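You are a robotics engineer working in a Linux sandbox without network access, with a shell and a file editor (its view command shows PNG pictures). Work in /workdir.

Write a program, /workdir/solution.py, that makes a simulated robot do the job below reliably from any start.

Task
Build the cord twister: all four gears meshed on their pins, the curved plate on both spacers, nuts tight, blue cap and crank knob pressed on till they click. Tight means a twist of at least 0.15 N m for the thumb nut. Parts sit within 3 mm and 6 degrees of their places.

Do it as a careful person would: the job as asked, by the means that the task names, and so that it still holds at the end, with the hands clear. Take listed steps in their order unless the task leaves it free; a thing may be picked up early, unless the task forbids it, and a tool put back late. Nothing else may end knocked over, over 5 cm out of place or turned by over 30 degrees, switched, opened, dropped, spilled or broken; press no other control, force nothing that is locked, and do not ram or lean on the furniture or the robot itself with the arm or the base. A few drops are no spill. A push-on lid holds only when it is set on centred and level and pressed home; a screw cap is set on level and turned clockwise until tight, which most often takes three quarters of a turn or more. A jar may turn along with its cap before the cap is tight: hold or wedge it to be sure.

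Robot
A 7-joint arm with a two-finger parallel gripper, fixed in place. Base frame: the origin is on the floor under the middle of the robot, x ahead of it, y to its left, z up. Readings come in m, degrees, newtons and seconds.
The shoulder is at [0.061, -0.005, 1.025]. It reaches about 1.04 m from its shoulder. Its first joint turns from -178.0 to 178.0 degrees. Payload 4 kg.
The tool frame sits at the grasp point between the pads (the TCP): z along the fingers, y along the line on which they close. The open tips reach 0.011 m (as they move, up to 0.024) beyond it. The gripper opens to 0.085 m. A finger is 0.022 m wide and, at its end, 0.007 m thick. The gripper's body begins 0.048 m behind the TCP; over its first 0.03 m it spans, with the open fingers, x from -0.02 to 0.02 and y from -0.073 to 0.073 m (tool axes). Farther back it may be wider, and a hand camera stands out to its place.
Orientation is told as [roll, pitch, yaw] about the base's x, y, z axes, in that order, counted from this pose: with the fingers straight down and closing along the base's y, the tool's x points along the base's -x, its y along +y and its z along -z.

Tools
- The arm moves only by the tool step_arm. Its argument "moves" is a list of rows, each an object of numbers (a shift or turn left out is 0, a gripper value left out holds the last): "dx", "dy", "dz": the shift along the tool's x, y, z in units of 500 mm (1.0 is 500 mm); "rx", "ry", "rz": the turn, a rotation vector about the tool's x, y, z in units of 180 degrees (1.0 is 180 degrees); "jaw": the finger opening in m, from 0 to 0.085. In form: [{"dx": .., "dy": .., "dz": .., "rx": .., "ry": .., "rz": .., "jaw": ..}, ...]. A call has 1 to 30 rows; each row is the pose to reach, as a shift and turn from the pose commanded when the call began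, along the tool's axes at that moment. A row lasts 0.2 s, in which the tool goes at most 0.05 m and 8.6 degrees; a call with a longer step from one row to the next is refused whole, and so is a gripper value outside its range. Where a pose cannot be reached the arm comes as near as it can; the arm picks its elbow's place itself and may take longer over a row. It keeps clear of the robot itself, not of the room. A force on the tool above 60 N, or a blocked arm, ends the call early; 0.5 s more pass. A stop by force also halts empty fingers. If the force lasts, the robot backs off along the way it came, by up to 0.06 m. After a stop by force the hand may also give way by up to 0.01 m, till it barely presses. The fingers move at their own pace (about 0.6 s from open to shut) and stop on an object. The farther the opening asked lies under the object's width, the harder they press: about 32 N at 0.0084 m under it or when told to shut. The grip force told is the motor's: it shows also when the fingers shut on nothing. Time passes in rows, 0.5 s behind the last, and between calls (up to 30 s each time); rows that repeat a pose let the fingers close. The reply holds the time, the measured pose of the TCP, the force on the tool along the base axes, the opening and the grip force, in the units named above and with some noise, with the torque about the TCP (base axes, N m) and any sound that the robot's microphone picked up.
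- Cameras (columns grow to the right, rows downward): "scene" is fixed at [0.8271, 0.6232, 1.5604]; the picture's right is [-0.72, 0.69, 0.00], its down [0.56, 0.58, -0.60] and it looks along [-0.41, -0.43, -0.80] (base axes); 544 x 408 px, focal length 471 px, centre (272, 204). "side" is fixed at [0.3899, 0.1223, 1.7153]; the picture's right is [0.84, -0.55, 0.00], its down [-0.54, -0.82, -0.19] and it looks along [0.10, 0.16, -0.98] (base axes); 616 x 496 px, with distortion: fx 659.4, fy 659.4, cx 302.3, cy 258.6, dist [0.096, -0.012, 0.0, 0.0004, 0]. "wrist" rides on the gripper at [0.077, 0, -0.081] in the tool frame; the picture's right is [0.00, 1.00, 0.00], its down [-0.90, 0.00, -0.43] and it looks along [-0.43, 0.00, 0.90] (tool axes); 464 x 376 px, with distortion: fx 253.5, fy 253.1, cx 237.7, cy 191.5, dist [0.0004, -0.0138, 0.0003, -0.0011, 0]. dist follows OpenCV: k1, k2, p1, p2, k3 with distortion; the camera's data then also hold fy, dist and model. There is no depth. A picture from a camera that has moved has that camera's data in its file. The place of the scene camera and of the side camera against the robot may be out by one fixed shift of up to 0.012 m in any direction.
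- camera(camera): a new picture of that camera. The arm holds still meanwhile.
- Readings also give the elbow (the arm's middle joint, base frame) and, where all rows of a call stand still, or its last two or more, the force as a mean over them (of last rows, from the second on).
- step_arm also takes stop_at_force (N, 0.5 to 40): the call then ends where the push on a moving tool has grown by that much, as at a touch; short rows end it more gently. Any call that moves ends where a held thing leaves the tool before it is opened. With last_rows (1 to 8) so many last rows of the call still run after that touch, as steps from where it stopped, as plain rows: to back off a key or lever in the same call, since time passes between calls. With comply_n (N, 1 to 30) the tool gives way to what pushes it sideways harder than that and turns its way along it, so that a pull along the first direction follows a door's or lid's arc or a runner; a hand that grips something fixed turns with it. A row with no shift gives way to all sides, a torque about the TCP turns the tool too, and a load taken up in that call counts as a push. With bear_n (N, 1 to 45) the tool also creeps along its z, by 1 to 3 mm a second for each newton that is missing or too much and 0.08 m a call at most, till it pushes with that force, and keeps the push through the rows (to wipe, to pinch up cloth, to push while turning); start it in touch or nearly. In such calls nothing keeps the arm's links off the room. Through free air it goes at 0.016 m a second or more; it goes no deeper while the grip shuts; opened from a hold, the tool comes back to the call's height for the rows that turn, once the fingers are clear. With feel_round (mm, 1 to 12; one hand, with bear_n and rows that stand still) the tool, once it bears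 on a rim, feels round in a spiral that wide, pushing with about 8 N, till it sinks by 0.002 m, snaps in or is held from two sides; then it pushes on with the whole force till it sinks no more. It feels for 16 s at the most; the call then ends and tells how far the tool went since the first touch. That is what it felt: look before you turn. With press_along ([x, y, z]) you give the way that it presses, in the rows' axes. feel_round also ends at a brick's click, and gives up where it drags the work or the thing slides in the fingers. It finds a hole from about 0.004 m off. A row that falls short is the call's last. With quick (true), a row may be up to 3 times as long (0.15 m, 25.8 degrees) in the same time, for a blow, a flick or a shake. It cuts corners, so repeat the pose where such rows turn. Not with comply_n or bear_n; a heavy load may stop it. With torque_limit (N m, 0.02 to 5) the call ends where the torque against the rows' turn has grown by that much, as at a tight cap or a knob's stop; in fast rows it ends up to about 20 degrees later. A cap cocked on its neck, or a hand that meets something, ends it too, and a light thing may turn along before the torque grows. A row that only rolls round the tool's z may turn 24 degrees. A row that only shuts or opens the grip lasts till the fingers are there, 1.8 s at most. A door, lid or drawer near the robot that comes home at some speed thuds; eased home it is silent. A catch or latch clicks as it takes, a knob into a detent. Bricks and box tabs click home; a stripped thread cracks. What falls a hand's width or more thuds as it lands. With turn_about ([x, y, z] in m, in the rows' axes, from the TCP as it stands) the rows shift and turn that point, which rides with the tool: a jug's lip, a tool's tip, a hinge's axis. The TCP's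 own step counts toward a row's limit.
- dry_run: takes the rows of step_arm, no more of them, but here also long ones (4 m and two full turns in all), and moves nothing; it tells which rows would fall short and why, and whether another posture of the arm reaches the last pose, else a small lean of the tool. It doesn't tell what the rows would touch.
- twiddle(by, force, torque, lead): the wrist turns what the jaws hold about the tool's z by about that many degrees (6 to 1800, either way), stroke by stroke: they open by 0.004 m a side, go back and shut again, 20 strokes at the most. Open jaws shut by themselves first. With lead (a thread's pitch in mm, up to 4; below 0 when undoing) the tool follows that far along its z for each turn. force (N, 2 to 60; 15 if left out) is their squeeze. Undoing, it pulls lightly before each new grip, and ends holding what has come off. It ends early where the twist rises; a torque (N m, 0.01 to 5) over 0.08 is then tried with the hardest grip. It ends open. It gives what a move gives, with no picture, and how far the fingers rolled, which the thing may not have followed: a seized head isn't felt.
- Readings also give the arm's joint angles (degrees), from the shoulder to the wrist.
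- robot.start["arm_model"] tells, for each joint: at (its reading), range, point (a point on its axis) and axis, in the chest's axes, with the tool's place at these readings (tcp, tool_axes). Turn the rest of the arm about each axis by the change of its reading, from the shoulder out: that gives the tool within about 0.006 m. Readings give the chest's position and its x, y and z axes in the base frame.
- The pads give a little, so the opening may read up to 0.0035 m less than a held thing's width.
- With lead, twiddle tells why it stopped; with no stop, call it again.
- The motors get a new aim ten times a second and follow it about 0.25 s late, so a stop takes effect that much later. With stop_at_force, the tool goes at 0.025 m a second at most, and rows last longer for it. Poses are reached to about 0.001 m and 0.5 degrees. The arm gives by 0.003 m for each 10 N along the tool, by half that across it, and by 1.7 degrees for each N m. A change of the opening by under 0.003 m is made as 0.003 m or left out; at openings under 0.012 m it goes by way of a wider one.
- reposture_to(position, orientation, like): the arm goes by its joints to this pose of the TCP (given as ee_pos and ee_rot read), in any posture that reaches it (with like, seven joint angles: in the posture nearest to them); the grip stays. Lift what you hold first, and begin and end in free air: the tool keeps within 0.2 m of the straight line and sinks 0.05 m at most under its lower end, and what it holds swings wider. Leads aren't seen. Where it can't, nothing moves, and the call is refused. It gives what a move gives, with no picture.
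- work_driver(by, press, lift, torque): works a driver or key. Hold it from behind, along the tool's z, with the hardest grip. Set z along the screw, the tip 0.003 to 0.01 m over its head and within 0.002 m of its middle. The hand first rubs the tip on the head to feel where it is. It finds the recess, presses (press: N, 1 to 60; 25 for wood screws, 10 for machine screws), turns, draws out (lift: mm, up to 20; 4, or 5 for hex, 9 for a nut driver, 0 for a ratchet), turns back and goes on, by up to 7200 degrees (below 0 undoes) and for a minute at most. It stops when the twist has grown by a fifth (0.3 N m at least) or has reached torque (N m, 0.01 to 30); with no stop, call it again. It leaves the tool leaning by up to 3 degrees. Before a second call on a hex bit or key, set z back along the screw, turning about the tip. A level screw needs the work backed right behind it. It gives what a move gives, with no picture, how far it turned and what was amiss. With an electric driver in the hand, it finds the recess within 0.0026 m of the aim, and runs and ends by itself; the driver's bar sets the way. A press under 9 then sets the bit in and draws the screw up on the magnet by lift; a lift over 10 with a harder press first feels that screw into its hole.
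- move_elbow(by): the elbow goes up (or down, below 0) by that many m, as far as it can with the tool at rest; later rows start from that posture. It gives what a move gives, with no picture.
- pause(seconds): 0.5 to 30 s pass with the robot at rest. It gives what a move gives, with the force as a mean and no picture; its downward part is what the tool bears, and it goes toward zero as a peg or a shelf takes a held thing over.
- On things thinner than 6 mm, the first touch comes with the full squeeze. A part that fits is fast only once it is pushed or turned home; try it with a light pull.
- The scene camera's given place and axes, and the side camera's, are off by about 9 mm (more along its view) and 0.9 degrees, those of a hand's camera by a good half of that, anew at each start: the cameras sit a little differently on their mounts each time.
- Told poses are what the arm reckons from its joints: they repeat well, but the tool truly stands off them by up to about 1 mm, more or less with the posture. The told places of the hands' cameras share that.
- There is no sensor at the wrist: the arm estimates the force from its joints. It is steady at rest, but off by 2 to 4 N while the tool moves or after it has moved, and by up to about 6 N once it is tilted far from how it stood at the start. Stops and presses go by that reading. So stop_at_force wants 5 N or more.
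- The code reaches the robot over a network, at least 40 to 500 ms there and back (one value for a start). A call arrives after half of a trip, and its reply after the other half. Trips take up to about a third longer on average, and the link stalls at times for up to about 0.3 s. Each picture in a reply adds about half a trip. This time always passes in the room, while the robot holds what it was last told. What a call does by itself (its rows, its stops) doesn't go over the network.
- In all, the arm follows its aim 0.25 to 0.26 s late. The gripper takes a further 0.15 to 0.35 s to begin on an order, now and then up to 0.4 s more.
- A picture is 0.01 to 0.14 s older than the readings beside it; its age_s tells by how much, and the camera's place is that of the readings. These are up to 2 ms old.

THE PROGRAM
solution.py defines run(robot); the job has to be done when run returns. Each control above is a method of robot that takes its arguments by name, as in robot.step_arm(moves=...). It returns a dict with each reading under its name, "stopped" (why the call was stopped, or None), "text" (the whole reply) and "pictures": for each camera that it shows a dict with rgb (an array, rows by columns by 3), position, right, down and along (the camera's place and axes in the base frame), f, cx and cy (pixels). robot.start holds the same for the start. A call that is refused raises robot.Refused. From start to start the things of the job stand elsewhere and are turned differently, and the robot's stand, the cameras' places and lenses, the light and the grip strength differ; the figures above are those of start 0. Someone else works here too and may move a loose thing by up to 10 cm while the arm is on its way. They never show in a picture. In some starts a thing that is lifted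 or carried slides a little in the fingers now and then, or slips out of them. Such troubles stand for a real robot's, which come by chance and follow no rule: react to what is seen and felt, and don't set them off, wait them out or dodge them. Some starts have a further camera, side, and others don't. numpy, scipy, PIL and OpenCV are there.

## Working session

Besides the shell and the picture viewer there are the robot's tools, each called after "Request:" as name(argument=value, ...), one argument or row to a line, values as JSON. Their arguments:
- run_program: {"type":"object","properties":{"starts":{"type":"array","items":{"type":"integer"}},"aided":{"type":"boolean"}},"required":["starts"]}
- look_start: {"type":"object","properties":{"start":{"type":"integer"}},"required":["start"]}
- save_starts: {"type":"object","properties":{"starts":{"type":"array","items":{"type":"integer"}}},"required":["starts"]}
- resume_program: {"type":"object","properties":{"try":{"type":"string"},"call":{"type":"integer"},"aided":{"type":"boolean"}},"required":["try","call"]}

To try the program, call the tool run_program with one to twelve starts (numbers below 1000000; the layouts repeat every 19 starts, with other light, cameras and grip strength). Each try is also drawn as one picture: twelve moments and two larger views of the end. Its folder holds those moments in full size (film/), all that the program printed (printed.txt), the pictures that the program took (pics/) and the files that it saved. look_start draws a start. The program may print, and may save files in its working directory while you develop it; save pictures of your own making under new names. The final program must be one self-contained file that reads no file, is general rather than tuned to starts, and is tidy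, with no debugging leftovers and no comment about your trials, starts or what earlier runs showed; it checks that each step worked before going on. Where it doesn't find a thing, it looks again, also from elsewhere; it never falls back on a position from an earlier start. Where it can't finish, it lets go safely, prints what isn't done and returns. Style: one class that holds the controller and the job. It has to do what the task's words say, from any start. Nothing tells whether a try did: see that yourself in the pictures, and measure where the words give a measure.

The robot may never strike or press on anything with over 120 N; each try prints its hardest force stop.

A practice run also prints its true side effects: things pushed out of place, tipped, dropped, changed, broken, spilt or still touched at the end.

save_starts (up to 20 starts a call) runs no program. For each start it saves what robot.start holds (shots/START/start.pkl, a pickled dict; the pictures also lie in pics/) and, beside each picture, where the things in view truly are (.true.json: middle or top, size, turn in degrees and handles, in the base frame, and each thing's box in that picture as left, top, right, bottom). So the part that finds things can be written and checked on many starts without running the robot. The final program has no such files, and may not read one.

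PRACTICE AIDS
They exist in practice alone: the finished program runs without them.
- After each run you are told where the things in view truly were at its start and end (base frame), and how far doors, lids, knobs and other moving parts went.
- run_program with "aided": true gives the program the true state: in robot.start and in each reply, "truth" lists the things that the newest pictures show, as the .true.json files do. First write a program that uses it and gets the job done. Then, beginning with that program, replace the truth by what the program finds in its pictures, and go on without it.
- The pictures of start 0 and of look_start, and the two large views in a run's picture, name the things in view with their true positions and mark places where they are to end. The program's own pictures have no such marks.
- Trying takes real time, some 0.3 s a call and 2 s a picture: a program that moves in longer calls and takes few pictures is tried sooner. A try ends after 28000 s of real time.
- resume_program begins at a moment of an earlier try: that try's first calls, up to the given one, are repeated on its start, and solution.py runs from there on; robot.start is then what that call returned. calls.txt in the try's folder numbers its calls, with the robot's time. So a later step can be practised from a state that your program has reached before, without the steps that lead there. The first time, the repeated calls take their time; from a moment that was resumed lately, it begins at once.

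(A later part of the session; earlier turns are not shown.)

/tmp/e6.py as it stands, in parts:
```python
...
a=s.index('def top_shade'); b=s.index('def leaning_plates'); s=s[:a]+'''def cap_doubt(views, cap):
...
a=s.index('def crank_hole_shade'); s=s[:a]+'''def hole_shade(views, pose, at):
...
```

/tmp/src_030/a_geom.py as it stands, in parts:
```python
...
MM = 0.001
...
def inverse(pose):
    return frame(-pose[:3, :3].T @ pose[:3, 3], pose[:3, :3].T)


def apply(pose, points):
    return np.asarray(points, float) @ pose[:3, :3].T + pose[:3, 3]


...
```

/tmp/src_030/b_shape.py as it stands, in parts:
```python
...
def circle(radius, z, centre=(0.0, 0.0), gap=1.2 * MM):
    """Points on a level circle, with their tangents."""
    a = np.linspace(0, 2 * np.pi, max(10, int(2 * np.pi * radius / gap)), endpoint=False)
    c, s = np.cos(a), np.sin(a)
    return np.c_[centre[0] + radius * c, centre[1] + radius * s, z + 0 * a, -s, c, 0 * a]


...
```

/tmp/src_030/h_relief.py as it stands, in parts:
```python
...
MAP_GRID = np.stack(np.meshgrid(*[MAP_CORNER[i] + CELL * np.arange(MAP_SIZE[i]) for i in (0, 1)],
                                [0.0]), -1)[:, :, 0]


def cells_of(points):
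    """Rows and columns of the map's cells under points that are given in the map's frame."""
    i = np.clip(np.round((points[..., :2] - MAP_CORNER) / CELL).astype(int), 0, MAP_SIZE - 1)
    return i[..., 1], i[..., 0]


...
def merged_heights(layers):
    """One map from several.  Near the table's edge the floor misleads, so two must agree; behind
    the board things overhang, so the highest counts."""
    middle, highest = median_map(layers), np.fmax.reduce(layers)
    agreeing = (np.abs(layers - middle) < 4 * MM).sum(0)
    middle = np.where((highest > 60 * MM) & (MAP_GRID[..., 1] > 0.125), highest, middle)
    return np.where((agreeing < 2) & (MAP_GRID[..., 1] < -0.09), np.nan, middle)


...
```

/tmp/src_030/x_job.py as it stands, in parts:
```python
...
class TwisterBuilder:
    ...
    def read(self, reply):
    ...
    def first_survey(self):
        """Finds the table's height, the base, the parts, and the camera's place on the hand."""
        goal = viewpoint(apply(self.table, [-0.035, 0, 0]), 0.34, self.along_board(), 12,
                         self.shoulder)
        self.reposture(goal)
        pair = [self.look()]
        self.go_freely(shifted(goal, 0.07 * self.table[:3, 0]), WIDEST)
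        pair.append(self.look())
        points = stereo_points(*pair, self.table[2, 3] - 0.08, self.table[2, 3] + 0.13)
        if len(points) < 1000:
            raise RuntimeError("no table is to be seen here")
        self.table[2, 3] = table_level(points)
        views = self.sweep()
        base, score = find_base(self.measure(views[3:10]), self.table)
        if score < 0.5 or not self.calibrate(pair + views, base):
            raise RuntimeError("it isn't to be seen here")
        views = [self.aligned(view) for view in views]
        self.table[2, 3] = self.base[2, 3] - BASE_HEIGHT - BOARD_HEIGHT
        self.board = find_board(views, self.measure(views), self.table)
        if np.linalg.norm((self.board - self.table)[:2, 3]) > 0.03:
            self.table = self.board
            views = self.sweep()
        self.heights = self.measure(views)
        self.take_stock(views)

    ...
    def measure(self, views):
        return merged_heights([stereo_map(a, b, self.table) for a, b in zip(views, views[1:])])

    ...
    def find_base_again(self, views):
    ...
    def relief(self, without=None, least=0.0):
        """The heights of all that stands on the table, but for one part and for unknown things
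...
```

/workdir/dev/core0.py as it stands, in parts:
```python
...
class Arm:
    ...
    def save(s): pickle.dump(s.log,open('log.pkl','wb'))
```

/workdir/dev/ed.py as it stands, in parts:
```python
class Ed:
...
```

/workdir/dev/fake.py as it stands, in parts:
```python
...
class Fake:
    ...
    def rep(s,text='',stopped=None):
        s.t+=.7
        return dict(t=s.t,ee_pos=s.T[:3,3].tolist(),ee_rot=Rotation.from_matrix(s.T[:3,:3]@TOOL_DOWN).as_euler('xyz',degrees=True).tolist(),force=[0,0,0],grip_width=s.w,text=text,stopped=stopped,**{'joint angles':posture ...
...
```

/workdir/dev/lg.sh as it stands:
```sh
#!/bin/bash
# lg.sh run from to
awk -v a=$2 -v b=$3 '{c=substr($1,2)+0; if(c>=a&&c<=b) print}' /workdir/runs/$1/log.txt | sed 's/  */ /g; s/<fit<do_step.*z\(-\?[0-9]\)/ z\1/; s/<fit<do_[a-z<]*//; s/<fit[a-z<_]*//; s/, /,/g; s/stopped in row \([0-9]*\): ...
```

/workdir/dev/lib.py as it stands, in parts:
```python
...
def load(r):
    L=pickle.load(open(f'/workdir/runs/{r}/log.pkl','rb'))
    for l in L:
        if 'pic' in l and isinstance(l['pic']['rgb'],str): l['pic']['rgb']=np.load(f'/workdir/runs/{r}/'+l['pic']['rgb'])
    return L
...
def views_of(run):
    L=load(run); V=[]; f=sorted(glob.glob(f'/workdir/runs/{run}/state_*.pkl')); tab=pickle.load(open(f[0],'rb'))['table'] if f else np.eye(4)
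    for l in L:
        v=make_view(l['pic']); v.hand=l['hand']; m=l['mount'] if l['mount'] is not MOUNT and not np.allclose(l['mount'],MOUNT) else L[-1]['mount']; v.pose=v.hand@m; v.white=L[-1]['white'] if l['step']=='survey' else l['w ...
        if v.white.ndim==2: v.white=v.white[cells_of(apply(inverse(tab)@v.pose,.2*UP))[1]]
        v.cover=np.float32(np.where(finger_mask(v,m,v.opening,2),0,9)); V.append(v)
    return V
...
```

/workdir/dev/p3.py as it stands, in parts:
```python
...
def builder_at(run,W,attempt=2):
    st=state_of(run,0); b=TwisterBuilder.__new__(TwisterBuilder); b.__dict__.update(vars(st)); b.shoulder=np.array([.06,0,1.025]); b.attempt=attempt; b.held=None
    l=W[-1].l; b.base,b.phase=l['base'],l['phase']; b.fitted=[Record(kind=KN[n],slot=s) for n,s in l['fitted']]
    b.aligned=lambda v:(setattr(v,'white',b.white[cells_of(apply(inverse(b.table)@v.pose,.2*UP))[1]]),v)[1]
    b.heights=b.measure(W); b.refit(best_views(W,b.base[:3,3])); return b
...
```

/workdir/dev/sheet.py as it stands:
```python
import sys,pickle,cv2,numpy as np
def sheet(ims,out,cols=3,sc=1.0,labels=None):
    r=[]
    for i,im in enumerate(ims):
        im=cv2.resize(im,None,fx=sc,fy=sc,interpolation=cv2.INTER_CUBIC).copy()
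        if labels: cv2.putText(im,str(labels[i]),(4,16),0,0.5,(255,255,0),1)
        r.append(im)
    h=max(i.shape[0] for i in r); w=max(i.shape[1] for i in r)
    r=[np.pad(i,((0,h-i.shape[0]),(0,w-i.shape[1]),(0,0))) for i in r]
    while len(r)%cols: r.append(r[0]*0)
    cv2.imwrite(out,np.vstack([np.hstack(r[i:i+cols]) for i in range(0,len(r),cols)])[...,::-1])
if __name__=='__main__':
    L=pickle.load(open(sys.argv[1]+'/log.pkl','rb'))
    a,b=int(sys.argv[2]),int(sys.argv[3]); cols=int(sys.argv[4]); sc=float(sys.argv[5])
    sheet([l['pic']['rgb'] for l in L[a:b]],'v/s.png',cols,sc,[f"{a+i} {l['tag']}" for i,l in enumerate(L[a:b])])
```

```bash
cd /workdir; cat dev/wrap.py; cat dev/mk.sh; cat dev/lib.py | head -80
```

```text
# ---- dev wrapper
import os,pickle,time,traceback,sys
STEPS=[(k,s) for k in KINDS for s in range(k.count)]
class Dev(TwisterBuilder):
    def __init__(s,robot):
        s.out=open('log.txt','w'); s.t0=time.time(); s.n=0; s.truth=None; s.pics=[]; s.calls=0; s.step='survey'
        np.set_printoptions(precision=1,suppress=True,linewidth=200)
        for name in ('step_arm','camera','twiddle','reposture_to','pause'):
            def counted(f=getattr(robot,name),**k):
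                try: r=f(**k)
                except robot.Refused as x: s.say('REFUSED',str(x)[:100]); raise
                s.calls+=1; return r
            setattr(s,'_'+name,counted)
        s.start_=robot.start
        proxy=Record(start=robot.start,Refused=robot.Refused,**{n:getattr(s,'_'+n) for n in ('step_arm','camera','twiddle','reposture_to','pause')})
        cam=proxy.camera
        def camera(**k):
            o=cam(**k); s.truth=o.get('truth'); s.pic=o['pictures'][k['camera']]; return o
        proxy.camera=camera
        super().__init__(proxy)
    def say(s,*a):
        print('c%d t%.0f'%(s.calls,s.reply['t']),*[('%.2f'%x if isinstance(x,(float,np.floating)) else x) for x in a],file=s.out,flush=True)
    def read(s,o):
        if hasattr(s,'reply'):
            who='<'.join(f.name for f in traceback.extract_stack()[-2:-8:-1] if f.name not in('follow','go','go_freely','shift','read','w','swing_to'))[:40]
            ex=' / '.join(l[:70] for l in o['text'].split('\n') if l.split(':')[0] not in ('t','ee_pos','ee_rot','force','ft_torque','grip_width','gripper_force','joint angles','elbow','chest position','chest axes','mean force') and not l.startswith('joints allow'))
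            s.reply=o; s.say('   .',who,'z%.1f'%(o['ee_pos'][2]*1000-781),'F',o['force'],'w%.1f'%(o['grip_width']*1000),'q',[int(q) for q in o['joint angles']],ex)
        super().read(o)
    def look(s):
        v=super().look(); who=traceback.extract_stack()[-2].name
        os.makedirs('rgb',exist_ok=True); fn='rgb/%d.npy'%len(s.pics); np.save(fn,s.pic['rgb'])
        s.pics.append(dict(tag=who,step=s.step,call=s.calls,pic={**s.pic,'rgb':fn},tcp=s.tcp,w=s.opening,truth=s.truth,mount=s.mount,hand=v.hand,base=s.base,white=s.white,phase=s.phase,fitted=[(p.kind.name,p.slot) for p in s.fitted],held=s.held and (s.held.kind.name,s.held.hold.copy(),s.held.width)))
        v.index=len(s.pics)-1; return v
    def err(s,K,pose):
        T=[t for t in s.truth or [] if 'centre' in t and (t['name']==K.name or K is PLATE and 'plate' in t['name'])]
        if not T: return ''
        c=apply(pose,[0,.0254,.003] if K is PLATE else [0,0,K.top/2]); t=min(T,key=lambda t:np.linalg.norm(c-t['centre']))
        return 'err %s tilt %.0f/%s'%((c-t['centre'])*1000,tilt_of(pose),t.get('tilt'))+(' yaw %.1f'%wrap(heading(pose[:3,0])-t['yaw'],360/K.teeth if K is HOOK_GEAR else 360) if K in(PLATE,RED_GEAR,HOOK_GEAR) else '')
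    def calibrate(s,views,base):
        r=super().calibrate(views,base); dm=inverse(MOUNT)@s.mount; s.say('CAL',r,dm[:3,3]*1000,turn_vector(dm),s.base is not None and s.base[:3,3]*1000); return r
    def take_stock(s,views):
        super().take_stock(views); s.say('STOCK',' '.join('%s:%02d/%02d@%d,%d'%(p.kind.name[-4:],(p.merit-p.score)*100,p.score*100,*p.pose[:2,3]*1000) for p in s.loose))
    def locate(s,part):
        m=part.merit; r=super().locate(part); f,V=s.last_found; s.pics[-1]['found']=(f.kind.name,f.pose); s.say('LOCATE p%d'%V[1].index,f.kind.name,f.score,'merit',m,s.err(f.kind,f.pose)); return r
    def pick(s,part,m):
        f=lambda P:'%d/%d'%(lean_of(P)*np.sign(P[2,0]+1e-9),wrap(attitude(P,s.shoulder)[2]-heading(P[:3,3]-s.shoulder)-180))
        s.say('PLAN',m.cost,f(part.pose@m.grasp),'>',f(m.target@m.grasp),'gap',m.gap*1000,m.way,'t%d w%.0f'%(tilt_of(m.target),m.width*1e3)); p0=part.pose; s.last_pre=None; s.last_miss=np.eye(4)
        try: super().pick(part,m)
        finally:
            if s.last_pre:
                v,p,sc=s.last_pre; s.pics[v.index]['found']=(part.kind.name,p); s.say('PICK p%d'%v.index,sc,'moved',(p[:3,3]-p0[:3,3])*1000,s.err(part.kind,p),'w %.1f'%(s.opening*1000),'miss',s.last_miss[:3,3]*1000,turn_vector(s.last_miss))
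    def drag(s,part,m):
        s.say('DRAG',m.cost,'lean %d'%lean_of(part.pose@m.grasp),(m.target-m.start)[:3,3]*1e3); super().drag(part,m)
    def check_hold(s,*V):
        v=V[-1]; h=s.held.hold; r=super().check_hold(*V); F=s.last_hold; k=int(np.argmax([f[1] for f in F])); n=s.held.hold; m=s.held.kind.middle
        s.pics[v.index]['found']=(s.held.kind.name,v.hand@n)
        s.say('HOLD p%d'%v.index,F[0][1],'slid %.2f'%max(f[1] for f in F[1:]),'SLID' if k else '','far',r*1e3,(apply(n,m)-apply(h,m))*1000,turn_vector(n@inverse(h)),s.err(s.held.kind,v.hand@n)); return r
    def refit(s,views,base=None,slack=1):
        b,p=s.base,s.phase; r=super().refit(views,base,slack); d=inverse(b)@s.base
        s.say('REFIT',r,np.round(np.array(s.last_shares)*100),d[:3,3]*1000,'yaw %.1f phase %.1f'%(turn_vector(d)[2],s.phase-p)); return r
    def gap(s,place):
        g=super().gap(place); s.say('     gap %.1f'%g,apply(inverse(place),(s.tcp@s.held.hold)[:3,3])[:2]*1000); return g
    def seen_in(s,V,part):
        K=part.kind; r=super().seen_in(V,part); s.pics[-1]['found']=(K.name,r.pose); s.say('SEEN p%d'%(len(s.pics)-1),K.name,r.score,r.offset,s.err(K,r.pose)); return r
    def do_step(s,step,again):
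        K,slot=step.kind,step.slot
        if again: return super().do_step(step,again)
        s.step='%s%d'%(K.name[-4:],slot); s.say('==== STEP',K.name,slot,'real %.0f'%(time.time()-s.t0))
        if not hasattr(s,'rng'): s.rng=np.random.default_rng(int(abs(s.base[0,3])*1e7)%100000)
        s.drop=s.rng.random()<min(DROP*{PLATE.name:2,CAP.name:2}.get(K.name,1),.9); pickle.dump(s.pics,open('log.pkl','wb'))
        st={k:getattr(s,k) for k in('mount','offsets','white','table','board','base','heights','phase')}
        st['loose']=[{**vars(p),'kind':p.kind.name} for p in s.loose]; st['fitted']=[{**vars(p),'kind':p.kind.name} for p in s.fitted]; st['todo']=len(s.todo); st['calls']=s.calls
        pickle.dump(st,open('state_%d.pkl'%(len(STEPS)-len(s.todo)),'wb')); super().do_step(step,again)
    def follow(s,poses,jaw=None,**o):
        if s.held and getattr(s,'drop',False) and not o and any(f.name=='travel' for f in traceback.extract_stack()) and (np.linalg.norm((poses[-1]-s.tcp)[:2,3])>.03 or poses[-1][2,3]<s.tcp[2,3]-.01):
            rows=[row(inverse(s.tcp)@p) for p in poses]; k=int(s.rng.integers(len(rows))); rows[k]['jaw']=min(s.opening+.012,.085); rows+=[{**rows[-1]}]*3
            n,s.held,s.drop=s.held.kind.name,None,False; s.say('TESTDROP',n,k,len(poses)); s.read(s.robot.step_arm(moves=rows)); raise RuntimeError('test drop of the '+n)
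        super().follow(poses,jaw,**o)
    def recover(s):
        s.say('#### RECOVER',s.attempt); super().recover()
    def finish(s,part):
        if SKIP_TWIDDLE and part.kind is NUT: s.height_on_pin(part,.4,[38])
        else: super().finish(part)
    def find_the_work(s):
        if s.start_['t']<1: return super().find_the_work()
        for f in RESUME:
            st=pickle.load(open(f,'rb'))
            if f.split('/')[-2].split('start')[-1]==os.getcwd().split('start')[-1].split('_')[0]: break
        K={k.name:k for k in KINDS}; s.calls=st.pop('calls'); s.todo=s.todo[-st.pop('todo'):]
        for k,v in st.items(): setattr(s,k,[Record(**{**p,'kind':K[p['kind']]}) for p in v] if k in('loose','fitted') else v)
def run(robot):
    d=Dev(robot)
    try: d.build()
    except Exception: print(traceback.format_exc()[-900:])
    finally:
        import resource; d.say('END real %.0f rss %d'%(time.time()-d.t0,resource.getrusage(0).ru_maxrss//1024)); pickle.dump(d.pics,open('log.pkl','wb'))
#!/bin/bash
# mk.sh final | mk.sh SKIP [resume files]
cd /workdir
if [ "$1" = final ]; then cat src/*.py | grep -vE "^ +self\.last_[a-z]+ = " > solution.py; else cat src/*.py > solution.py; fi
if [ "$1" != final ]; then cat dev/wrap.py >> solution.py; echo "SKIP_TWIDDLE=$1; DROP=${DROP:-0}" >> solution.py; shift; python3 -c "import sys;print('RESUME=',['/workdir/runs/'+a for a in sys.argv[1:]])" "$@" >> solution.py; fi
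python3 -m py_compile solution.py && wc -l solution.py; python3 -m pyflakes solution.py 2>/dev/null | head
import sys,glob,pickle,json,time
sys.path.insert(0,'/workdir/dev')
from sheet import sheet
for _f in sorted(glob.glob('/workdir/src/[a-w]_*.py')): exec(compile(open(_f).read(),_f,'exec'))
np.set_printoptions(precision=2,suppress=True,linewidth=170)
def overlay(view,items,sc=4,pad=12,box=None):
    P=[]
    for solids,local in items:
        e=visible_edges(solids,inverse(local)[:3,3]); uv,n=trace(view,local,e); P.append(uv[in_sight(view,uv,apply(local,e[:,:3])[:,2])])
    uv=np.vstack(P)
    if box is None:
        if not len(uv): return np.zeros((10,10,3),np.uint8)
        lo=np.maximum(uv.min(0)-pad,0).astype(int); hi=(uv.max(0)+pad).astype(int)
    else: lo,hi=np.array(box[:2]),np.array(box[2:])
    im=view.rgb[lo[1]:hi[1],lo[0]:hi[0]].clip(0,255).astype(np.uint8)
    if sc>20: sc=sc/max(im.shape[:2])
    im=cv2.resize(im,None,fx=sc,fy=sc,interpolation=cv2.INTER_CUBIC)
    for q in ((uv-lo+0.5)*sc-0.5): cv2.circle(im,tuple(np.round(q).astype(int).tolist()),1,(0,255,0),-1)
    return im
def shapefit(build,g0,gs,layout,v0,vs,reaches=(4,3,2,2,1.5,1.5,1.5,1.2,1.2,1.2)):
    """joint fit of shape numbers g (nearest-edge derivative) and layout values"""
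    from scipy.spatial import cKDTree
    g=np.array(g0,float); v=np.array(v0,float); x0=np.r_[g,v]; sig=np.r_[gs,vs]; n=len(g)
    for reach in reaches:
        S=build(g); SS=[build(g+0.05*r) for r in np.eye(n)]; E=layout(v); M=[layout(v+0.02*r) for r in np.eye(len(v))]
        H=np.diag(1/sig**2); b=(x0-np.r_[g,v])/sig**2; sh=[]
        for k,(view,_,local) in enumerate(E):
            eye=inverse(local)[:3,3]; e=visible_edges(S,eye); uv,nm=trace(view,local,e); ok=in_sight(view,uv); e,uv,nm=e[ok],uv[ok],nm[ok]
            if len(e)<5: continue
            off,con=seek_edges(view,uv,nm,reach); J=np.zeros((len(e),len(sig)))
            for j in range(n):
                e2=visible_edges(SS[j],eye); d,i=cKDTree(e2[:,:3]).query(e[:,:3]); dd=e2[i,:3]-e[:,:3]; tt=unit(e[:,3:]+e2[i,3:]); dd-=tt*(dd*tt).sum(1)[:,None]
                dd[np.linalg.norm(dd,axis=1)>0.12*MM]=0
                J[:,j]=((pixels(view,apply(local,e[:,:3]+dd))-uv)*nm).sum(1)/0.05
            for j,o in enumerate(M):
                if not np.array_equal(o[k][2],local): J[:,n+j]=((pixels(view,apply(o[k][2],e[:,:3]))-uv)*nm).sum(1)/0.02
            tr=con**2/(con**2+0.13**2); w=tr/(1+(off/(0.4*reach))**2)
            H+=J.T@(J*w[:,None]); b+=J.T@(w*off); sh.append(np.mean(tr*np.exp(-.5*(off/.7)**2)))
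        d=1.2*np.linalg.solve(H,b); g+=d[:n]; v+=d[n:]
    return g,v,np.array(sh)
def load(r):
    L=pickle.load(open(f'/workdir/runs/{r}/log.pkl','rb'))
    for l in L:
        if 'pic' in l and isinstance(l['pic']['rgb'],str): l['pic']['rgb']=np.load(f'/workdir/runs/{r}/'+l['pic']['rgb'])
    return L
def rough_free():
    m=np.ones((376,464),np.uint8)
    cv2.fillPoly(m,[np.array([(0,376),(0,290),(40,285),(90,225),(150,225),(150,290),(105,376)]),np.array([(464,376),(464,290),(415,285),(360,225),(305,225),(305,290),(350,376)])],0)
    return m>0
def calibrated(r):
    L=load(r); x=np.load(f'/workdir/dev/x_{r}.npy'); V=[]
    for l in L[:-1]:
        v=make_view(l['pic']); v.cover=rough_free()*9.; v.told=shifted(v.told,-x[12:]); v.pose=nudged(v.told,x[:6]); v.tag=l['tag']; V.append(v)
    T=L[-1]['truth']; pl=[t for t in T if 'plate' in t['name']][0]; U=turn([0,0,pl['yaw']+90]); c=np.array(pl['centre'])-U@[0.2,0.03,0]; c[2]=0.75
    return V,T,frame(c,U)
RUNS=['005_start1','005_start5','005_start13','005_start15','005_start17','005_start18']
def kind_of(name):
    for k in KINDS:
        if k.name==name or (k is PLATE and 'plate' in name): return k
def felt_white(v,F):
    g=np.stack(np.meshgrid(np.arange(-.23,.23,.005),np.arange(-.09,.09,.005),[.009]),-1).reshape(-1,3)
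    uv=project(v,apply(F,g)); uv=uv[in_sight(v,uv)]
    if len(uv)<50: return None
    c=sample(v.rgb,uv[None])[0]; lg=np.log(c+8); k=np.abs(lg[:,0]-lg[:,2])<0.3
    return np.median(c[k],0) if k.sum()>30 else None
SURVEYS=sorted([p.split('/')[-1] for p in glob.glob('/workdir/runs/00[89]_start*')],key=lambda r:int(r.split('start')[1])%19)
def survey(n,mount=MOUNT):
    L=load(SURVEYS[n]); V=[make_view(l['pic']) for l in L[:-1]]
    off=np.median([(v.told@inverse(MOUNT))[:3,3]-l['tcp'][:3,3] for v,l in zip(V,L)],0)
    T={}
    for v,l in zip(V,L):
        v.hand=shifted(v.told@inverse(MOUNT),-off); v.pose=v.hand@mount; v.tag=l['tag']; v.opening=l['w']
        v.cover=np.where(finger_mask(v,mount,v.opening,3),0,9).astype(np.float32); v.white=np.float32([170,170,172])
        for t in l['truth']:
            if 'centre' in t and not any(k[0]==t['name'] and np.linalg.norm(np.array(k[1])-t['centre'])<.004 for k in T): T[(t['name'],tuple(t['centre']))]=t
    return V,list(T.values()),L[1]['board']
SH=np.array([.06,0,1.025])
def mapped(n):
    c=np.load(f'/workdir/dev/cal_{n}.npz'); V,T,B=survey(n,c['mount']); m=np.load(f'/workdir/dev/map_{n}.npz')
    return Record(V=V,S=[v for v in V if v.tag=='survey'],T=[t for t in T if kind_of(t['name'])],base=c['base'],mount=c['mount'],H=m['H'],cnt=m['cnt'],table=m['table'],board=m['board'],all=T)
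```

```bash
cd /workdir; export OMP_NUM_THREADS=1; cat > /tmp/crank.py <<'E'
import sys,pickle,numpy as np
r=sys.argv[1]; key=sys.argv[2]
L=pickle.load(open(f'/workdir/runs/{r}/log.pkl','rb'))
last=None
for i,l in enumerate(L):
    for t in l['truth'] or []:
        if key in t['name']:
            s=str({k:v for k,v in t.items() if k not in('box',)})
            if s!=last: print(i,l['call'],l['tag'],s[:400])
            last=s
E
python3 /tmp/crank.py 030_start353 wind | head -20; dev/lg.sh 030_start353 531 772 170 | grep -i "stopp\|force on\|STOCK\|RECOVER" | cut -c1-250
```

```text
1 4 first_survey {'name': 'winder crank', 'centre': [0.746, 0.422, 0.837], 'handles': [[0.738, 0.413, 0.846]], 'moves': 'turns', 'axis': [0.71, 0.71, 0.0], 'pivot': [0.78, 0.456, 0.808], 'now': 0.0, 'shut_open': [0.0, 360.0]}
4 10 sweep {'name': 'winder spindle', 'centre': [0.824, 0.499, 0.838], 'moves': 'turns', 'axis': [0.0, 0.0, 1.0], 'pivot': [0.824, 0.499, 0.813], 'now': 0.0, 'shut_open': [0.0, 360.0]}
5 12 sweep {'name': 'winder crank', 'centre': [0.746, 0.422, 0.837], 'handles': [[0.738, 0.413, 0.846]], 'moves': 'turns', 'axis': [0.71, 0.71, 0.0], 'pivot': [0.78, 0.456, 0.808], 'now': 0.0, 'shut_open': [0.0, 360.0]}
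5 12 sweep {'name': 'winder spindle', 'centre': [0.824, 0.499, 0.838], 'moves': 'turns', 'axis': [0.0, 0.0, 1.0], 'pivot': [0.824, 0.499, 0.813], 'now': 0.0, 'shut_open': [0.0, 360.0]}
6 14 sweep {'name': 'winder crank', 'centre': [0.746, 0.422, 0.837], 'handles': [[0.738, 0.413, 0.846]], 'moves': 'turns', 'axis': [0.71, 0.71, 0.0], 'pivot': [0.78, 0.456, 0.808], 'now': 0.0, 'shut_open': [0.0, 360.0]}
43 133 sweep {'name': 'winder spindle', 'centre': [0.824, 0.499, 0.838], 'moves': 'turns', 'axis': [0.0, 0.0, 1.0], 'pivot': [0.824, 0.499, 0.813], 'now': 0.0, 'shut_open': [0.0, 360.0]}
44 135 sweep {'name': 'winder crank', 'centre': [0.746, 0.422, 0.837], 'handles': [[0.738, 0.413, 0.846]], 'moves': 'turns', 'axis': [0.71, 0.71, 0.0], 'pivot': [0.78, 0.456, 0.808], 'now': 0.0, 'shut_open': [0.0, 360.0]}
44 135 sweep {'name': 'winder spindle', 'centre': [0.824, 0.499, 0.838], 'moves': 'turns', 'axis': [0.0, 0.0, 1.0], 'pivot': [0.824, 0.499, 0.813], 'now': 0.0, 'shut_open': [0.0, 360.0]}
45 137 sweep {'name': 'winder crank', 'centre': [0.746, 0.422, 0.837], 'handles': [[0.738, 0.413, 0.846]], 'moves': 'turns', 'axis': [0.71, 0.71, 0.0], 'pivot': [0.78, 0.456, 0.808], 'now': 0.0, 'shut_open': [0.0, 360.0]}
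108 365 sweep {'name': 'winder spindle', 'centre': [0.824, 0.499, 0.838], 'moves': 'turns', 'axis': [0.0, 0.0, 1.0], 'pivot': [0.824, 0.499, 0.813], 'now': 0.0, 'shut_open': [0.0, 360.0]}
109 367 sweep {'name': 'winder crank', 'centre': [0.746, 0.422, 0.837], 'handles': [[0.738, 0.413, 0.846]], 'moves': 'turns', 'axis': [0.71, 0.71, 0.0], 'pivot': [0.78, 0.456, 0.808], 'now': 0.0, 'shut_open': [0.0, 360.0]}
109 367 sweep {'name': 'winder spindle', 'centre': [0.824, 0.499, 0.838], 'moves': 'turns', 'axis': [0.0, 0.0, 1.0], 'pivot': [0.824, 0.499, 0.813], 'now': 0.0, 'shut_open': [0.0, 360.0]}
110 369 sweep {'name': 'winder crank', 'centre': [0.746, 0.422, 0.837], 'handles': [[0.738, 0.413, 0.846]], 'moves': 'turns', 'axis': [0.71, 0.71, 0.0], 'pivot': [0.78, 0.456, 0.808], 'now': 0.0, 'shut_open': [0.0, 360.0]}
161 523 sweep {'name': 'winder spindle', 'centre': [0.824, 0.499, 0.838], 'moves': 'turns', 'axis': [0.0, 0.0, 1.0], 'pivot': [0.824, 0.499, 0.813], 'now': 0.0, 'shut_open': [0.0, 360.0]}
162 525 sweep {'name': 'winder crank', 'centre': [0.746, 0.422, 0.837], 'handles': [[0.738, 0.413, 0.846]], 'moves': 'turns', 'axis': [0.71, 0.71, 0.0], 'pivot': [0.78, 0.456, 0.808], 'now': 0.0, 'shut_open': [0.0, 360.0]}
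162 525 sweep {'name': 'winder spindle', 'centre': [0.824, 0.499, 0.838], 'moves': 'turns', 'axis': [0.0, 0.0, 1.0], 'pivot': [0.824, 0.499, 0.813], 'now': 0.0, 'shut_open': [0.0, 360.0]}
163 527 sweep {'name': 'winder crank', 'centre': [0.746, 0.422, 0.837], 'handles': [[0.738, 0.413, 0.846]], 'moves': 'turns', 'axis': [0.71, 0.71, 0.0], 'pivot': [0.78, 0.456, 0.808], 'now': 0.0, 'shut_open': [0.0, 360.0]}
202 613 sweep {'name': 'winder spindle', 'centre': [0.824, 0.499, 0.838], 'moves': 'turns', 'axis': [0.0, 0.0, 1.0], 'pivot': [0.824, 0.499, 0.813], 'now': 0.0, 'shut_open': [0.0, 360.0]}
203 615 sweep {'name': 'winder crank', 'centre': [0.746, 0.422, 0.837], 'handles': [[0.738, 0.413, 0.846]], 'moves': 'turns', 'axis': [0.71, 0.71, 0.0], 'pivot': [0.78, 0.456, 0.808], 'now': 0.0, 'shut_open': [0.0, 360.0]}
203 615 sweep {'name': 'winder spindle', 'centre': [0.824, 0.499, 0.838], 'moves': 'turns', 'axis': [0.0, 0.0, 1.0], 'pivot': [0.824, 0.499, 0.813], 'now': 0.0, 'shut_open': [0.0, 360.0]}
c543 t832 STOCK cap:71/75@440,347 knob:56/79@405,469 nut:25/39@452,488 knob:35/22@453,520 nut:26/28@649,103
c563 t870 #### RECOVER 2
c564 t875 . rise<recover<recover z81.6 F [0.9,0.3,-1.1] w85.1 q [4,34,0,97,-2,36,7] 
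c590 t895 STOCK knob:64/80@405,469 cap:70/71@440,346 nut:31/37@451,488
c605 t924 #### RECOVER 3
c606 t929 . rise<recover<recover z81.2 F [0.6,-0.4,-1.4] w85.1 q [36,38,-15,89,13,41,-5] 
c637 t956 STOCK cap:72/74@440,346 knob:59/82@405,469 nut:33/40@452,488 knob:36/27@454,521 nut:27/35@581,149 nut:25/33@394,353 nut:28/27@632,100
c670 t1019 #### RECOVER 4
c671 t1023 . rise<recover<recover z81.6 F [-0.4,-1.2,-2.1] w85.1 q [-3,34,-12,97,10,36,-3] 
c698 t1044 STOCK cap:73/84@440,346 knob:58/76@405,469 nut:40/39@452,488 knob:29/39@710,504 nut:25/31@606,115
c719 t1090 #### RECOVER 5
c720 t1095 . rise<recover<recover z81.2 F [0.1,-2.0,-1.0] w85.1 q [-4,32,-16,102,14,34,-7] 
c746 t1117 STOCK cap:72/76@440,346 knob:62/79@405,469 nut:41/35@452,488 knob:44/27@934,243 knob:37/32@877,315 nut:27/40@929,185 nut:28/31@818,339 nut:28/27@911,199
```

```bash
cd /workdir; dev/lg.sh 030_start353 531 772 170 | awk '{ if (match($0,/F \[[^]]*\]/)) { s=substr($0,RSTART+3,RLENGTH-4); split(s,a,","); m=sqrt(a[1]^2+a[2]^2+a[3]^2); if (m>4.5) print } }' | cut -c1-200 | head -30
```

```text
(no output)
```

```bash
cd /workdir; export OMP_NUM_THREADS=1; python3 /tmp/crank.py 030_start353 "winder crank" | cut -c1-260| tail; dev/lg.sh 030_start353 746 800 170 | cut -c1-200
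```

```text
1 4 first_survey {'name': 'winder crank', 'centre': [0.746, 0.422, 0.837], 'handles': [[0.738, 0.413, 0.846]], 'moves': 'turns', 'axis': [0.71, 0.71, 0.0], 'pivot': [0.78, 0.456, 0.808], 'now': 0.0, 'shut_open': [0.0, 360.0]}
274 772 close_views {'name': 'winder crank', 'centre': [0.739, 0.429, 0.835], 'handles': [[0.728, 0.423, 0.843]], 'moves': 'turns', 'axis': [0.71, 0.71, 0.0], 'pivot': [0.78, 0.456, 0.808], 'now': -22.0, 'shut_open': [0.0, 360.0]}
c746 t1117 REFIT True [71. 71. 63. 66. 67. 56.] [-0.1 0.3 -0.3] yaw -0.4 phase 0.2
c746 t1117 STOCK cap:72/76@440,346 knob:62/79@405,469 nut:41/35@452,488 knob:44/27@934,243 knob:37/32@877,315 nut:27/40@929,185 nut:28/31@818,339 nut:28/27@911,199
c747 t1146 . travel<close_views z66.5 F [-1.6,-1.4,-0.2] w85.1 q [65,51,14,77,36,42,-93] 
c748 t1148 . travel<close_views z69.6 F [-2.4,0.7,-3.0] w85.1 q [65,51,14,77,36,42,-93] 
c750 t1149 . close_views<height_on_pin z68.7 F [-0.1,-1.5,-2.4] w85.1 q [66,47,17,88,39,35,-97] 
c752 t1150 . close_views<height_on_pin z69.3 F [-1.4,-0.1,-1.7] w85.1 q [66,44,20,96,42,30,-99] 
c753 t1150 REFIT True [66. 71. 65. 68. 69. 69.] [ 0.3 -0.3 0.1] yaw 0.3 phase -0.2
c753 t1150 SEEN p267 thumb nut 0.10 [-1.2 -1. 1.1] err [74.1 78.5 -4.4] tilt 5/0
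c754 t1152 . travel<close_views z72.0 F [-1.7,-0.7,-2.4] w85.1 q [66,43,20,96,41,30,-98] 
c755 t1155 . travel<close_views z72.3 F [1.4,-0.6,-1.1] w85.1 q [41,41,-25,90,27,41,-26] 
c756 t1156 . travel<close_views z57.2 F [0.6,-0.7,0.8] w85.1 q [41,42,-24,90,27,40,-26] 
c758 t1158 . close_views<locate z57.4 F [0.5,0.6,-1.3] w85.1 q [34,43,-26,91,29,40,-23] 
c760 t1159 . close_views<locate z57.4 F [0.7,0.2,0.3] w85.1 q [29,43,-28,90,28,40,-17] 
c761 t1159 LOCATE p269 thumb nut 0.38 merit 0.78 err [-102. 176.4 -51. ] tilt 0/0
c762 t1163 . travel<close_views z81.6 F [0.7,-0.3,-0.6] w85.1 q [28,41,-29,89,27,43,-16] 
c763 t1167 . travel<close_views z83.4 F [0.6,-2.2,-2.5] w85.1 q [11,68,-19,30,22,59,-10] 
c764 t1168 . travel<close_views z41.8 F [-0.1,-0.7,-1.2] w85.1 q [11,70,-18,33,22,54,-11] 
c766 t1170 . close_views<locate z41.5 F [0.7,-0.2,-1.0] w85.1 q [7,69,-19,35,21,53,-7] 
c768 t1171 . close_views<locate z41.4 F [-0.5,0.2,-0.9] w85.1 q [3,70,-20,34,21,53,-3] 
c769 t1171 LOCATE p272 thumb nut 0.15 merit 0.68 err [ 388.9 -132.1 -55. ] tilt 77/0
c770 t1176 . travel<close_views z52.7 F [-0.3,0.6,-1.7] w85.1 q [3,69,-20,33,20,54,-3] 
c771 t1179 . travel<close_views z55.5 F [-0.4,-0.9,-0.7] w85.1 q [23,69,-20,28,21,71,-9] 
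c773 t1180 . close_views<locate z54.4 F [-0.6,-0.1,-0.3] w85.1 q [19,69,-21,28,21,71,-5] 
c775 t1182 . close_views<locate z55.2 F [0.8,-1.9,0.3] w85.1 q [15,69,-21,29,20,70,-2] 
c776 t1182 LOCATE p275 thumb nut 0.25 merit 0.60 err [281.4 39.2 -53.4] tilt 74/0
c777 t1187 . travel<close_views z52.2 F [0.2,-1.5,-0.6] w85.1 q [13,71,-18,26,20,63,-9] 
c778 t1188 . travel<close_views z48.6 F [-0.8,-1.1,-0.2] w85.1 q [13,71,-18,27,20,62,-9] 
c780 t1189 . close_views<locate z51.2 F [0.8,-0.3,-1.5] w85.1 q [9,71,-19,27,20,62,-5] 
c782 t1191 . close_views<locate z48.1 F [-0.4,2.0,-0.6] w85.1 q [5,71,-19,27,19,62,-1] 
c783 t1191 LOCATE p278 thumb nut 0.14 merit 0.56 err [ 367.3 -111. -54.4] tilt 81/0
c783 t1191 #### RECOVER 6
c784 t1196 . rise<recover<recover z82.8 F [-0.6,0.5,-1.7] w85.1 q [6,70,-19,23,18,67,0] 
c785 t1198 . travel<sweep z163.2 F [-0.1,-1.2,-1.6] w85.1 q [10,60,-8,30,20,67,-62] 
c787 t1200 . sweep<survey z171.2 F [0.4,-2.2,-2.0] w85.1 q [13,59,-7,30,20,72,-64] 
c789 t1201 . sweep<survey z171.2 F [0.2,-1.7,-1.9] w85.1 q [17,53,-7,42,20,68,-70] 
c791 t1202 . sweep<survey z178.4 F [0.6,-1.2,0.8] w85.1 q [21,55,-7,37,19,75,-72] 
c793 t1204 . sweep<survey z180.4 F [-0.6,-1.3,-0.7] w85.1 q [25,58,-6,28,18,86,-73] 
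c795 t1205 . sweep<survey z180.8 F [0.7,-1.5,-2.1] w85.1 q [29,54,-9,38,20,81,-80] 
c797 t1207 . sweep<survey z180.5 F [0.4,-1.1,-0.4] w85.1 q [34,51,-8,43,20,80,-85] 
c799 t1209 . sweep<survey z185.0 F [0.9,-1.9,-0.2] w85.1 q [39,58,-8,28,18,93,-86] 
```

```bash
cd /workdir; export OMP_NUM_THREADS=1; cat dev/p3.py | head -60; cat dev/p6.py
```

```text
# replay surveys after drops: p3.py RUN [survey indices]
exec(open('/workdir/dev/lib.py').read()); exec(open('/workdir/src/x_job.py').read())
import resource
STEPS=[(k,s) for k in KINDS for s in range(k.count)]
def surveys(V):
    S=[];cur=[]
    for v in V:
        if v.l['tag']=='sweep': cur.append(v)
        if len(cur)==13: S.append(cur); cur=[]
    return S
def builder_at(run,W,attempt=2):
    st=state_of(run,0); b=TwisterBuilder.__new__(TwisterBuilder); b.__dict__.update(vars(st)); b.shoulder=np.array([.06,0,1.025]); b.attempt=attempt; b.held=None
    l=W[-1].l; b.base,b.phase=l['base'],l['phase']; b.fitted=[Record(kind=KN[n],slot=s) for n,s in l['fitted']]
    b.aligned=lambda v:(setattr(v,'white',b.white[cells_of(apply(inverse(b.table)@v.pose,.2*UP))[1]]),v)[1]
    b.heights=b.measure(W); b.refit(best_views(W,b.base[:3,3])); return b
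def truths(W):
    T={}
    for v in W:
        for t in v.l['truth'] or []:
            if kind_of(t['name']) and 'centre' in t and not any(k[0]==t['name'] and np.linalg.norm(np.array(k[1])-t['centre'])<.006 for k in T): T[(t['name'],tuple(t['centre']))]=t
    return list(T.values())
def centre(p): return apply(p.pose,[0,.0254,.003] if p.kind is PLATE else [0,0,p.kind.top/2])
def report(b,W,plan=True):
    rec=[]; g=globals(); _ls=g['likely_spots']
    def ls(K,*a): S=_ls(K,*a); rec.append((K,S)); return S
    g['likely_spots']=ls; t0=time.time(); b.take_stock(W); g['likely_spots']=_ls; out=['%.0fs'%(time.time()-t0)]
    K=STEPS[len(b.fitted)][0]
    for t in truths(W):
        Q=kind_of(t['name']); c=np.array(t['centre'])
        if any(p.kind is Q and np.linalg.norm((centre(p)-c)[:2])<.004 for p in b.built()[1:]): continue
        L=[p for p in b.loose if p.kind is Q]; d=[np.linalg.norm(centre(p)-c) for p in L]; k=int(np.argmin(d)) if d else -1
        bad=k<0 or d[k]>.008 or k>=b.wanted(Q)
        if bad or Q is K:
            S=[s for q,s in rec if q is Q][0]; ds=[np.linalg.norm((apply(b.table,s[1])-c)[:2]) for s in S] or [9]; j=int(np.argmin(ds))
            o='%s%s@%d,%d t%s rank%d d%.0f'%('!!'*int(bad),Q.name[-6:],*(apply(inverse(b.table),c)[:2]*1e3),t.get('tilt'),k,d[k]*1e3 if d else 0)+(' spot#%d m%.2f d%.0f'%(j,S[j][0],ds[j]*1e3) if S else '')
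            if k>=0: o+=' s%.2f t%.0f'%(L[k].score,tilt_of(L[k].pose))
            if not bad and plan:
                m=b.plan_for(L[k],STEPS[len(b.fitted)][1]); o+=' => '+('%s c%.1f t%.0f %d>%d'%(m.way,m.cost,tilt_of(m.target),lean_of(m.start@m.grasp),lean_of(m.target@m.grasp)) if m else 'NOPLAN')
            out.append(o)
    return ' | '.join(out)
if __name__=='__main__':
    for a in sys.argv[1:]:
        run,*idx=a.split(':'); V=views_of(run); S=surveys(V)
        for i in map(int,idx) if idx else range(1,len(S)):
            b=builder_at(run,S[i]); print(run,i,report(b,S[i]),'rss',resource.getrusage(0).ru_maxrss//1024,flush=True)
        del V,S
exec(open('/workdir/dev/p3.py').read().split("if __name__")[0])
from PIL import Image
ims=[]
for a in sys.argv[1:]:
    run,i=a.split(':'); V=views_of(run); W=surveys(V)[int(i)]; b=builder_at(run,W); b.take_stock(W); K=STEPS[len(b.fitted)][0]; p=b.likely(K)[0]
    room=b.room(p); spots=free_spots(b.table,b.board,room.bare,K)
    im=cv2.applyColorMap(np.uint8(np.clip(room.bare/.06,0,1)*255),cv2.COLORMAP_JET)[...,::-1].copy()
    for s,c in spots: y,x=cells_of(apply(inverse(b.table),s)); cv2.circle(im,(int(x),int(y)),2,(255,255,255),-1)
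    ims.append(im[::-1])
    if spots: T,C=resting_targets(p,0,spots,room); print(a,len(spots),np.isfinite(C).sum(),C.min())
    else: print(a,'no spots')
    m=b.plan_for(p,0); print(m and (m.way,m.cost,tilt_of(m.target)))
    del V,W
Image.fromarray(np.vstack(ims)).save('/workdir/v/a.png')
```

```bash
cd /workdir; export OMP_NUM_THREADS=1; cat > /tmp/q1.py <<'E'
exec(open('/workdir/dev/p3.py').read().split("if __name__")[0])
from PIL import Image
run='030_start353'; V=views_of(run)
S=[];cur=[]
for i,v in enumerate(V):
    if v.l['tag']=='sweep': cur.append(v)
    elif cur: S.append(cur); cur=[]
print([(len(s),s[0].l['call']) for s in S])
ims=[]
for W in (S[0],[s for s in S if 715<s[0].l['call']<730][0]):
    b=builder_at(run,W); b.loose=[]
    r=b.relief(); im=cv2.applyColorMap(np.uint8(np.clip(r/.15,0,1)*255),cv2.COLORMAP_JET)[...,::-1].copy()
    im[np.isnan(b.heights)]//=2
    y,x=cells_of(apply(inverse(b.table),np.array([.738,.413,.846]))); print(r[y-3:y+4,x-3:x+4].max(),MAP_GRID[y,x]); cv2.circle(im,(int(x),int(y)),4,(255,255,255),1)
    for v in V:
        if 760<v.l['call']<784: y,x=cells_of(apply(inverse(b.table),v.hand[:3,3])); cv2.circle(im,(int(x),int(y)),2,(255,0,255),-1)
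    ims.append(cv2.resize(im[::-1],None,fx=2,fy=2,interpolation=cv2.INTER_NEAREST))
Image.fromarray(np.vstack(ims)).save('/workdir/v/a.png')
E
python3 /tmp/q1.py
```

```text
[(13, 6), (13, 129), (13, 361), (13, 415), (13, 519), (13, 566), (15, 609), (13, 674), (13, 722), (15, 786), (13, 842), (13, 897)]Traceback (most recent call last):
  File "/tmp/q1.py", line 11, in <module>
    b=builder_at(run,W); b.loose=[]
  File "<string>", line 15, in builder_at
TypeError: 'NoneType' object is not subscriptable
```

View /workdir/v/a.png

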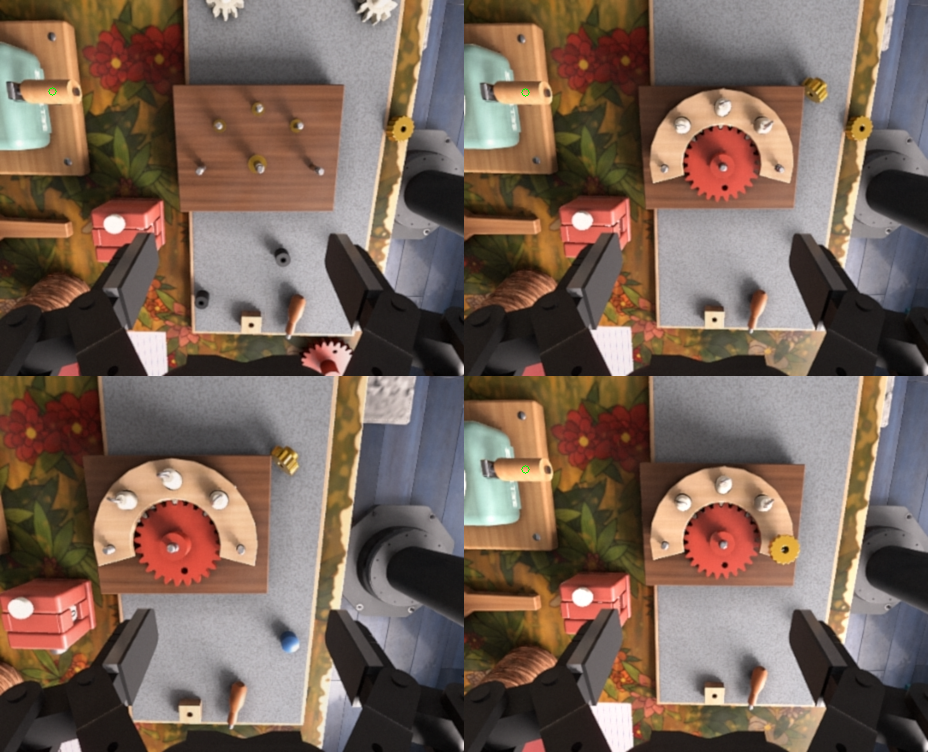

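```bash
cd /workdir; export OMP_NUM_THREADS=1; sed -i 's/(S\[0\],\[s/(S[1],[s/' /tmp/q1.py; python3 /tmp/q1.py
```

```text
[(13, 6), (13, 129), (13, 361), (13, 415), (13, 519), (13, 566), (15, 609), (13, 674), (13, 722), (15, 786), (13, 842), (13, 897)]
0.10182697 [0.03 0.17 0.  ]
0.0 [0.03 0.17 0.  ]
```

View /workdir/v/a.png

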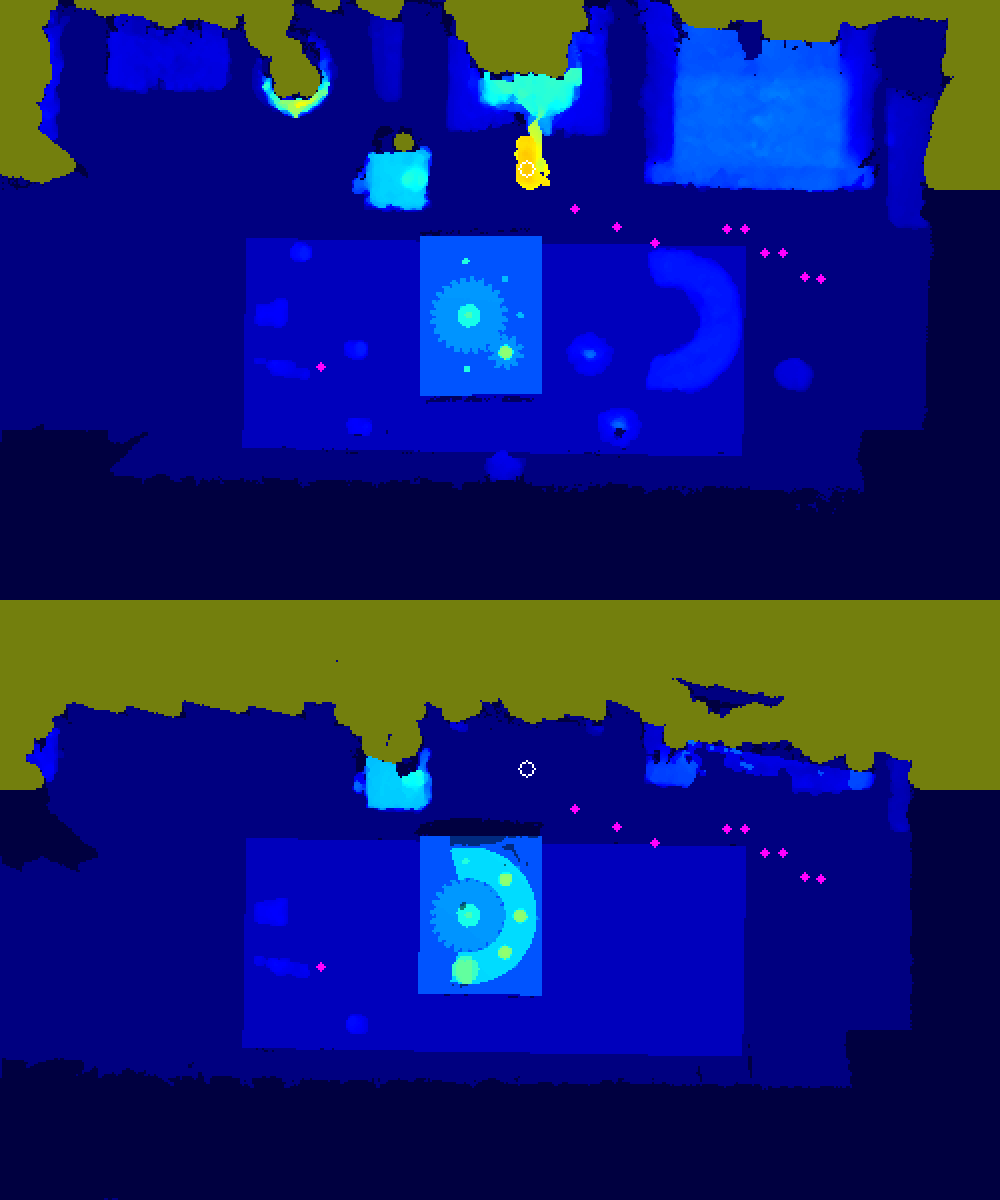

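```bash
cd /workdir; export OMP_NUM_THREADS=1; python3 - <<'E'
exec(open('/workdir/dev/ed.py').read())
with Ed('src/h_relief.py') as e:
    e.rep('''    middle = np.where((highest > 60 * MM) & (MAP_GRID[..., 1] > 0.125), highest, middle)
    return np.where((agreeing < 2) & (MAP_GRID[..., 1] < -0.09), np.nan, middle)
''','''    middle = np.where((highest > 60 * MM) & BEHIND, highest, middle)
    return np.where((agreeing < 2) & (MAP_GRID[..., 1] < -0.09), np.nan, middle)


def renewed_heights(old, new):
    """The new map; behind the board it keeps what is tall or out of sight now."""
    return np.where(BEHIND & ((old > 60 * MM) | np.isnan(new)), np.fmax(old, new), new)
''')
    e.rep('''                                [0.0]), -1)[:, :, 0]


def cells_of''','''                                [0.0]), -1)[:, :, 0]
BEHIND = MAP_GRID[..., 1] > 0.125


def cells_of''')
with Ed('src/x_job.py') as e:
    e.rep('''        self.heights = self.measure(views)
        self.find_base_again(views)''','''        self.heights = renewed_heights(self.heights, self.measure(views))
        self.find_base_again(views)''')
E
diff -r src /tmp/src_030; dev/mk.sh 0; python3 dev/fake.py 3 | tail -3; python3 dev/fake.py 8 0.02 | tail -3; rm -rf /tmp/f_start*/rgb; df -h /workdir /tmp | cat
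```

```text
diff -r src/h_relief.py /tmp/src_030/h_relief.py
62d61
< BEHIND = MAP_GRID[..., 1] > 0.125
96c95
<     middle = np.where((highest > 60 * MM) & BEHIND, highest, middle)
---
>     middle = np.where((highest > 60 * MM) & (MAP_GRID[..., 1] > 0.125), highest, middle)
98,102d96
< 
< 
< def renewed_heights(old, new):
<     """The new map; behind the board it keeps what is tall or out of sight now."""
<     return np.where(BEHIND & ((old > 60 * MM) | np.isnan(new)), np.fmax(old, new), new)
diff -r src/x_job.py /tmp/src_030/x_job.py
246c246
<         self.heights = renewed_heights(self.heights, self.measure(views))
---
>         self.heights = self.measure(views)
2527 solution.py
The cord twister is built.
real 16.387694835662842
crank knob: the hand was stopped on its way
The cord twister is built.
real 23.177361965179443
Filesystem      Size  Used Avail Use% Mounted on
/dev/vda        252G   22G   60G  27% /
/dev/vda        252G   22G   60G  27% /
```

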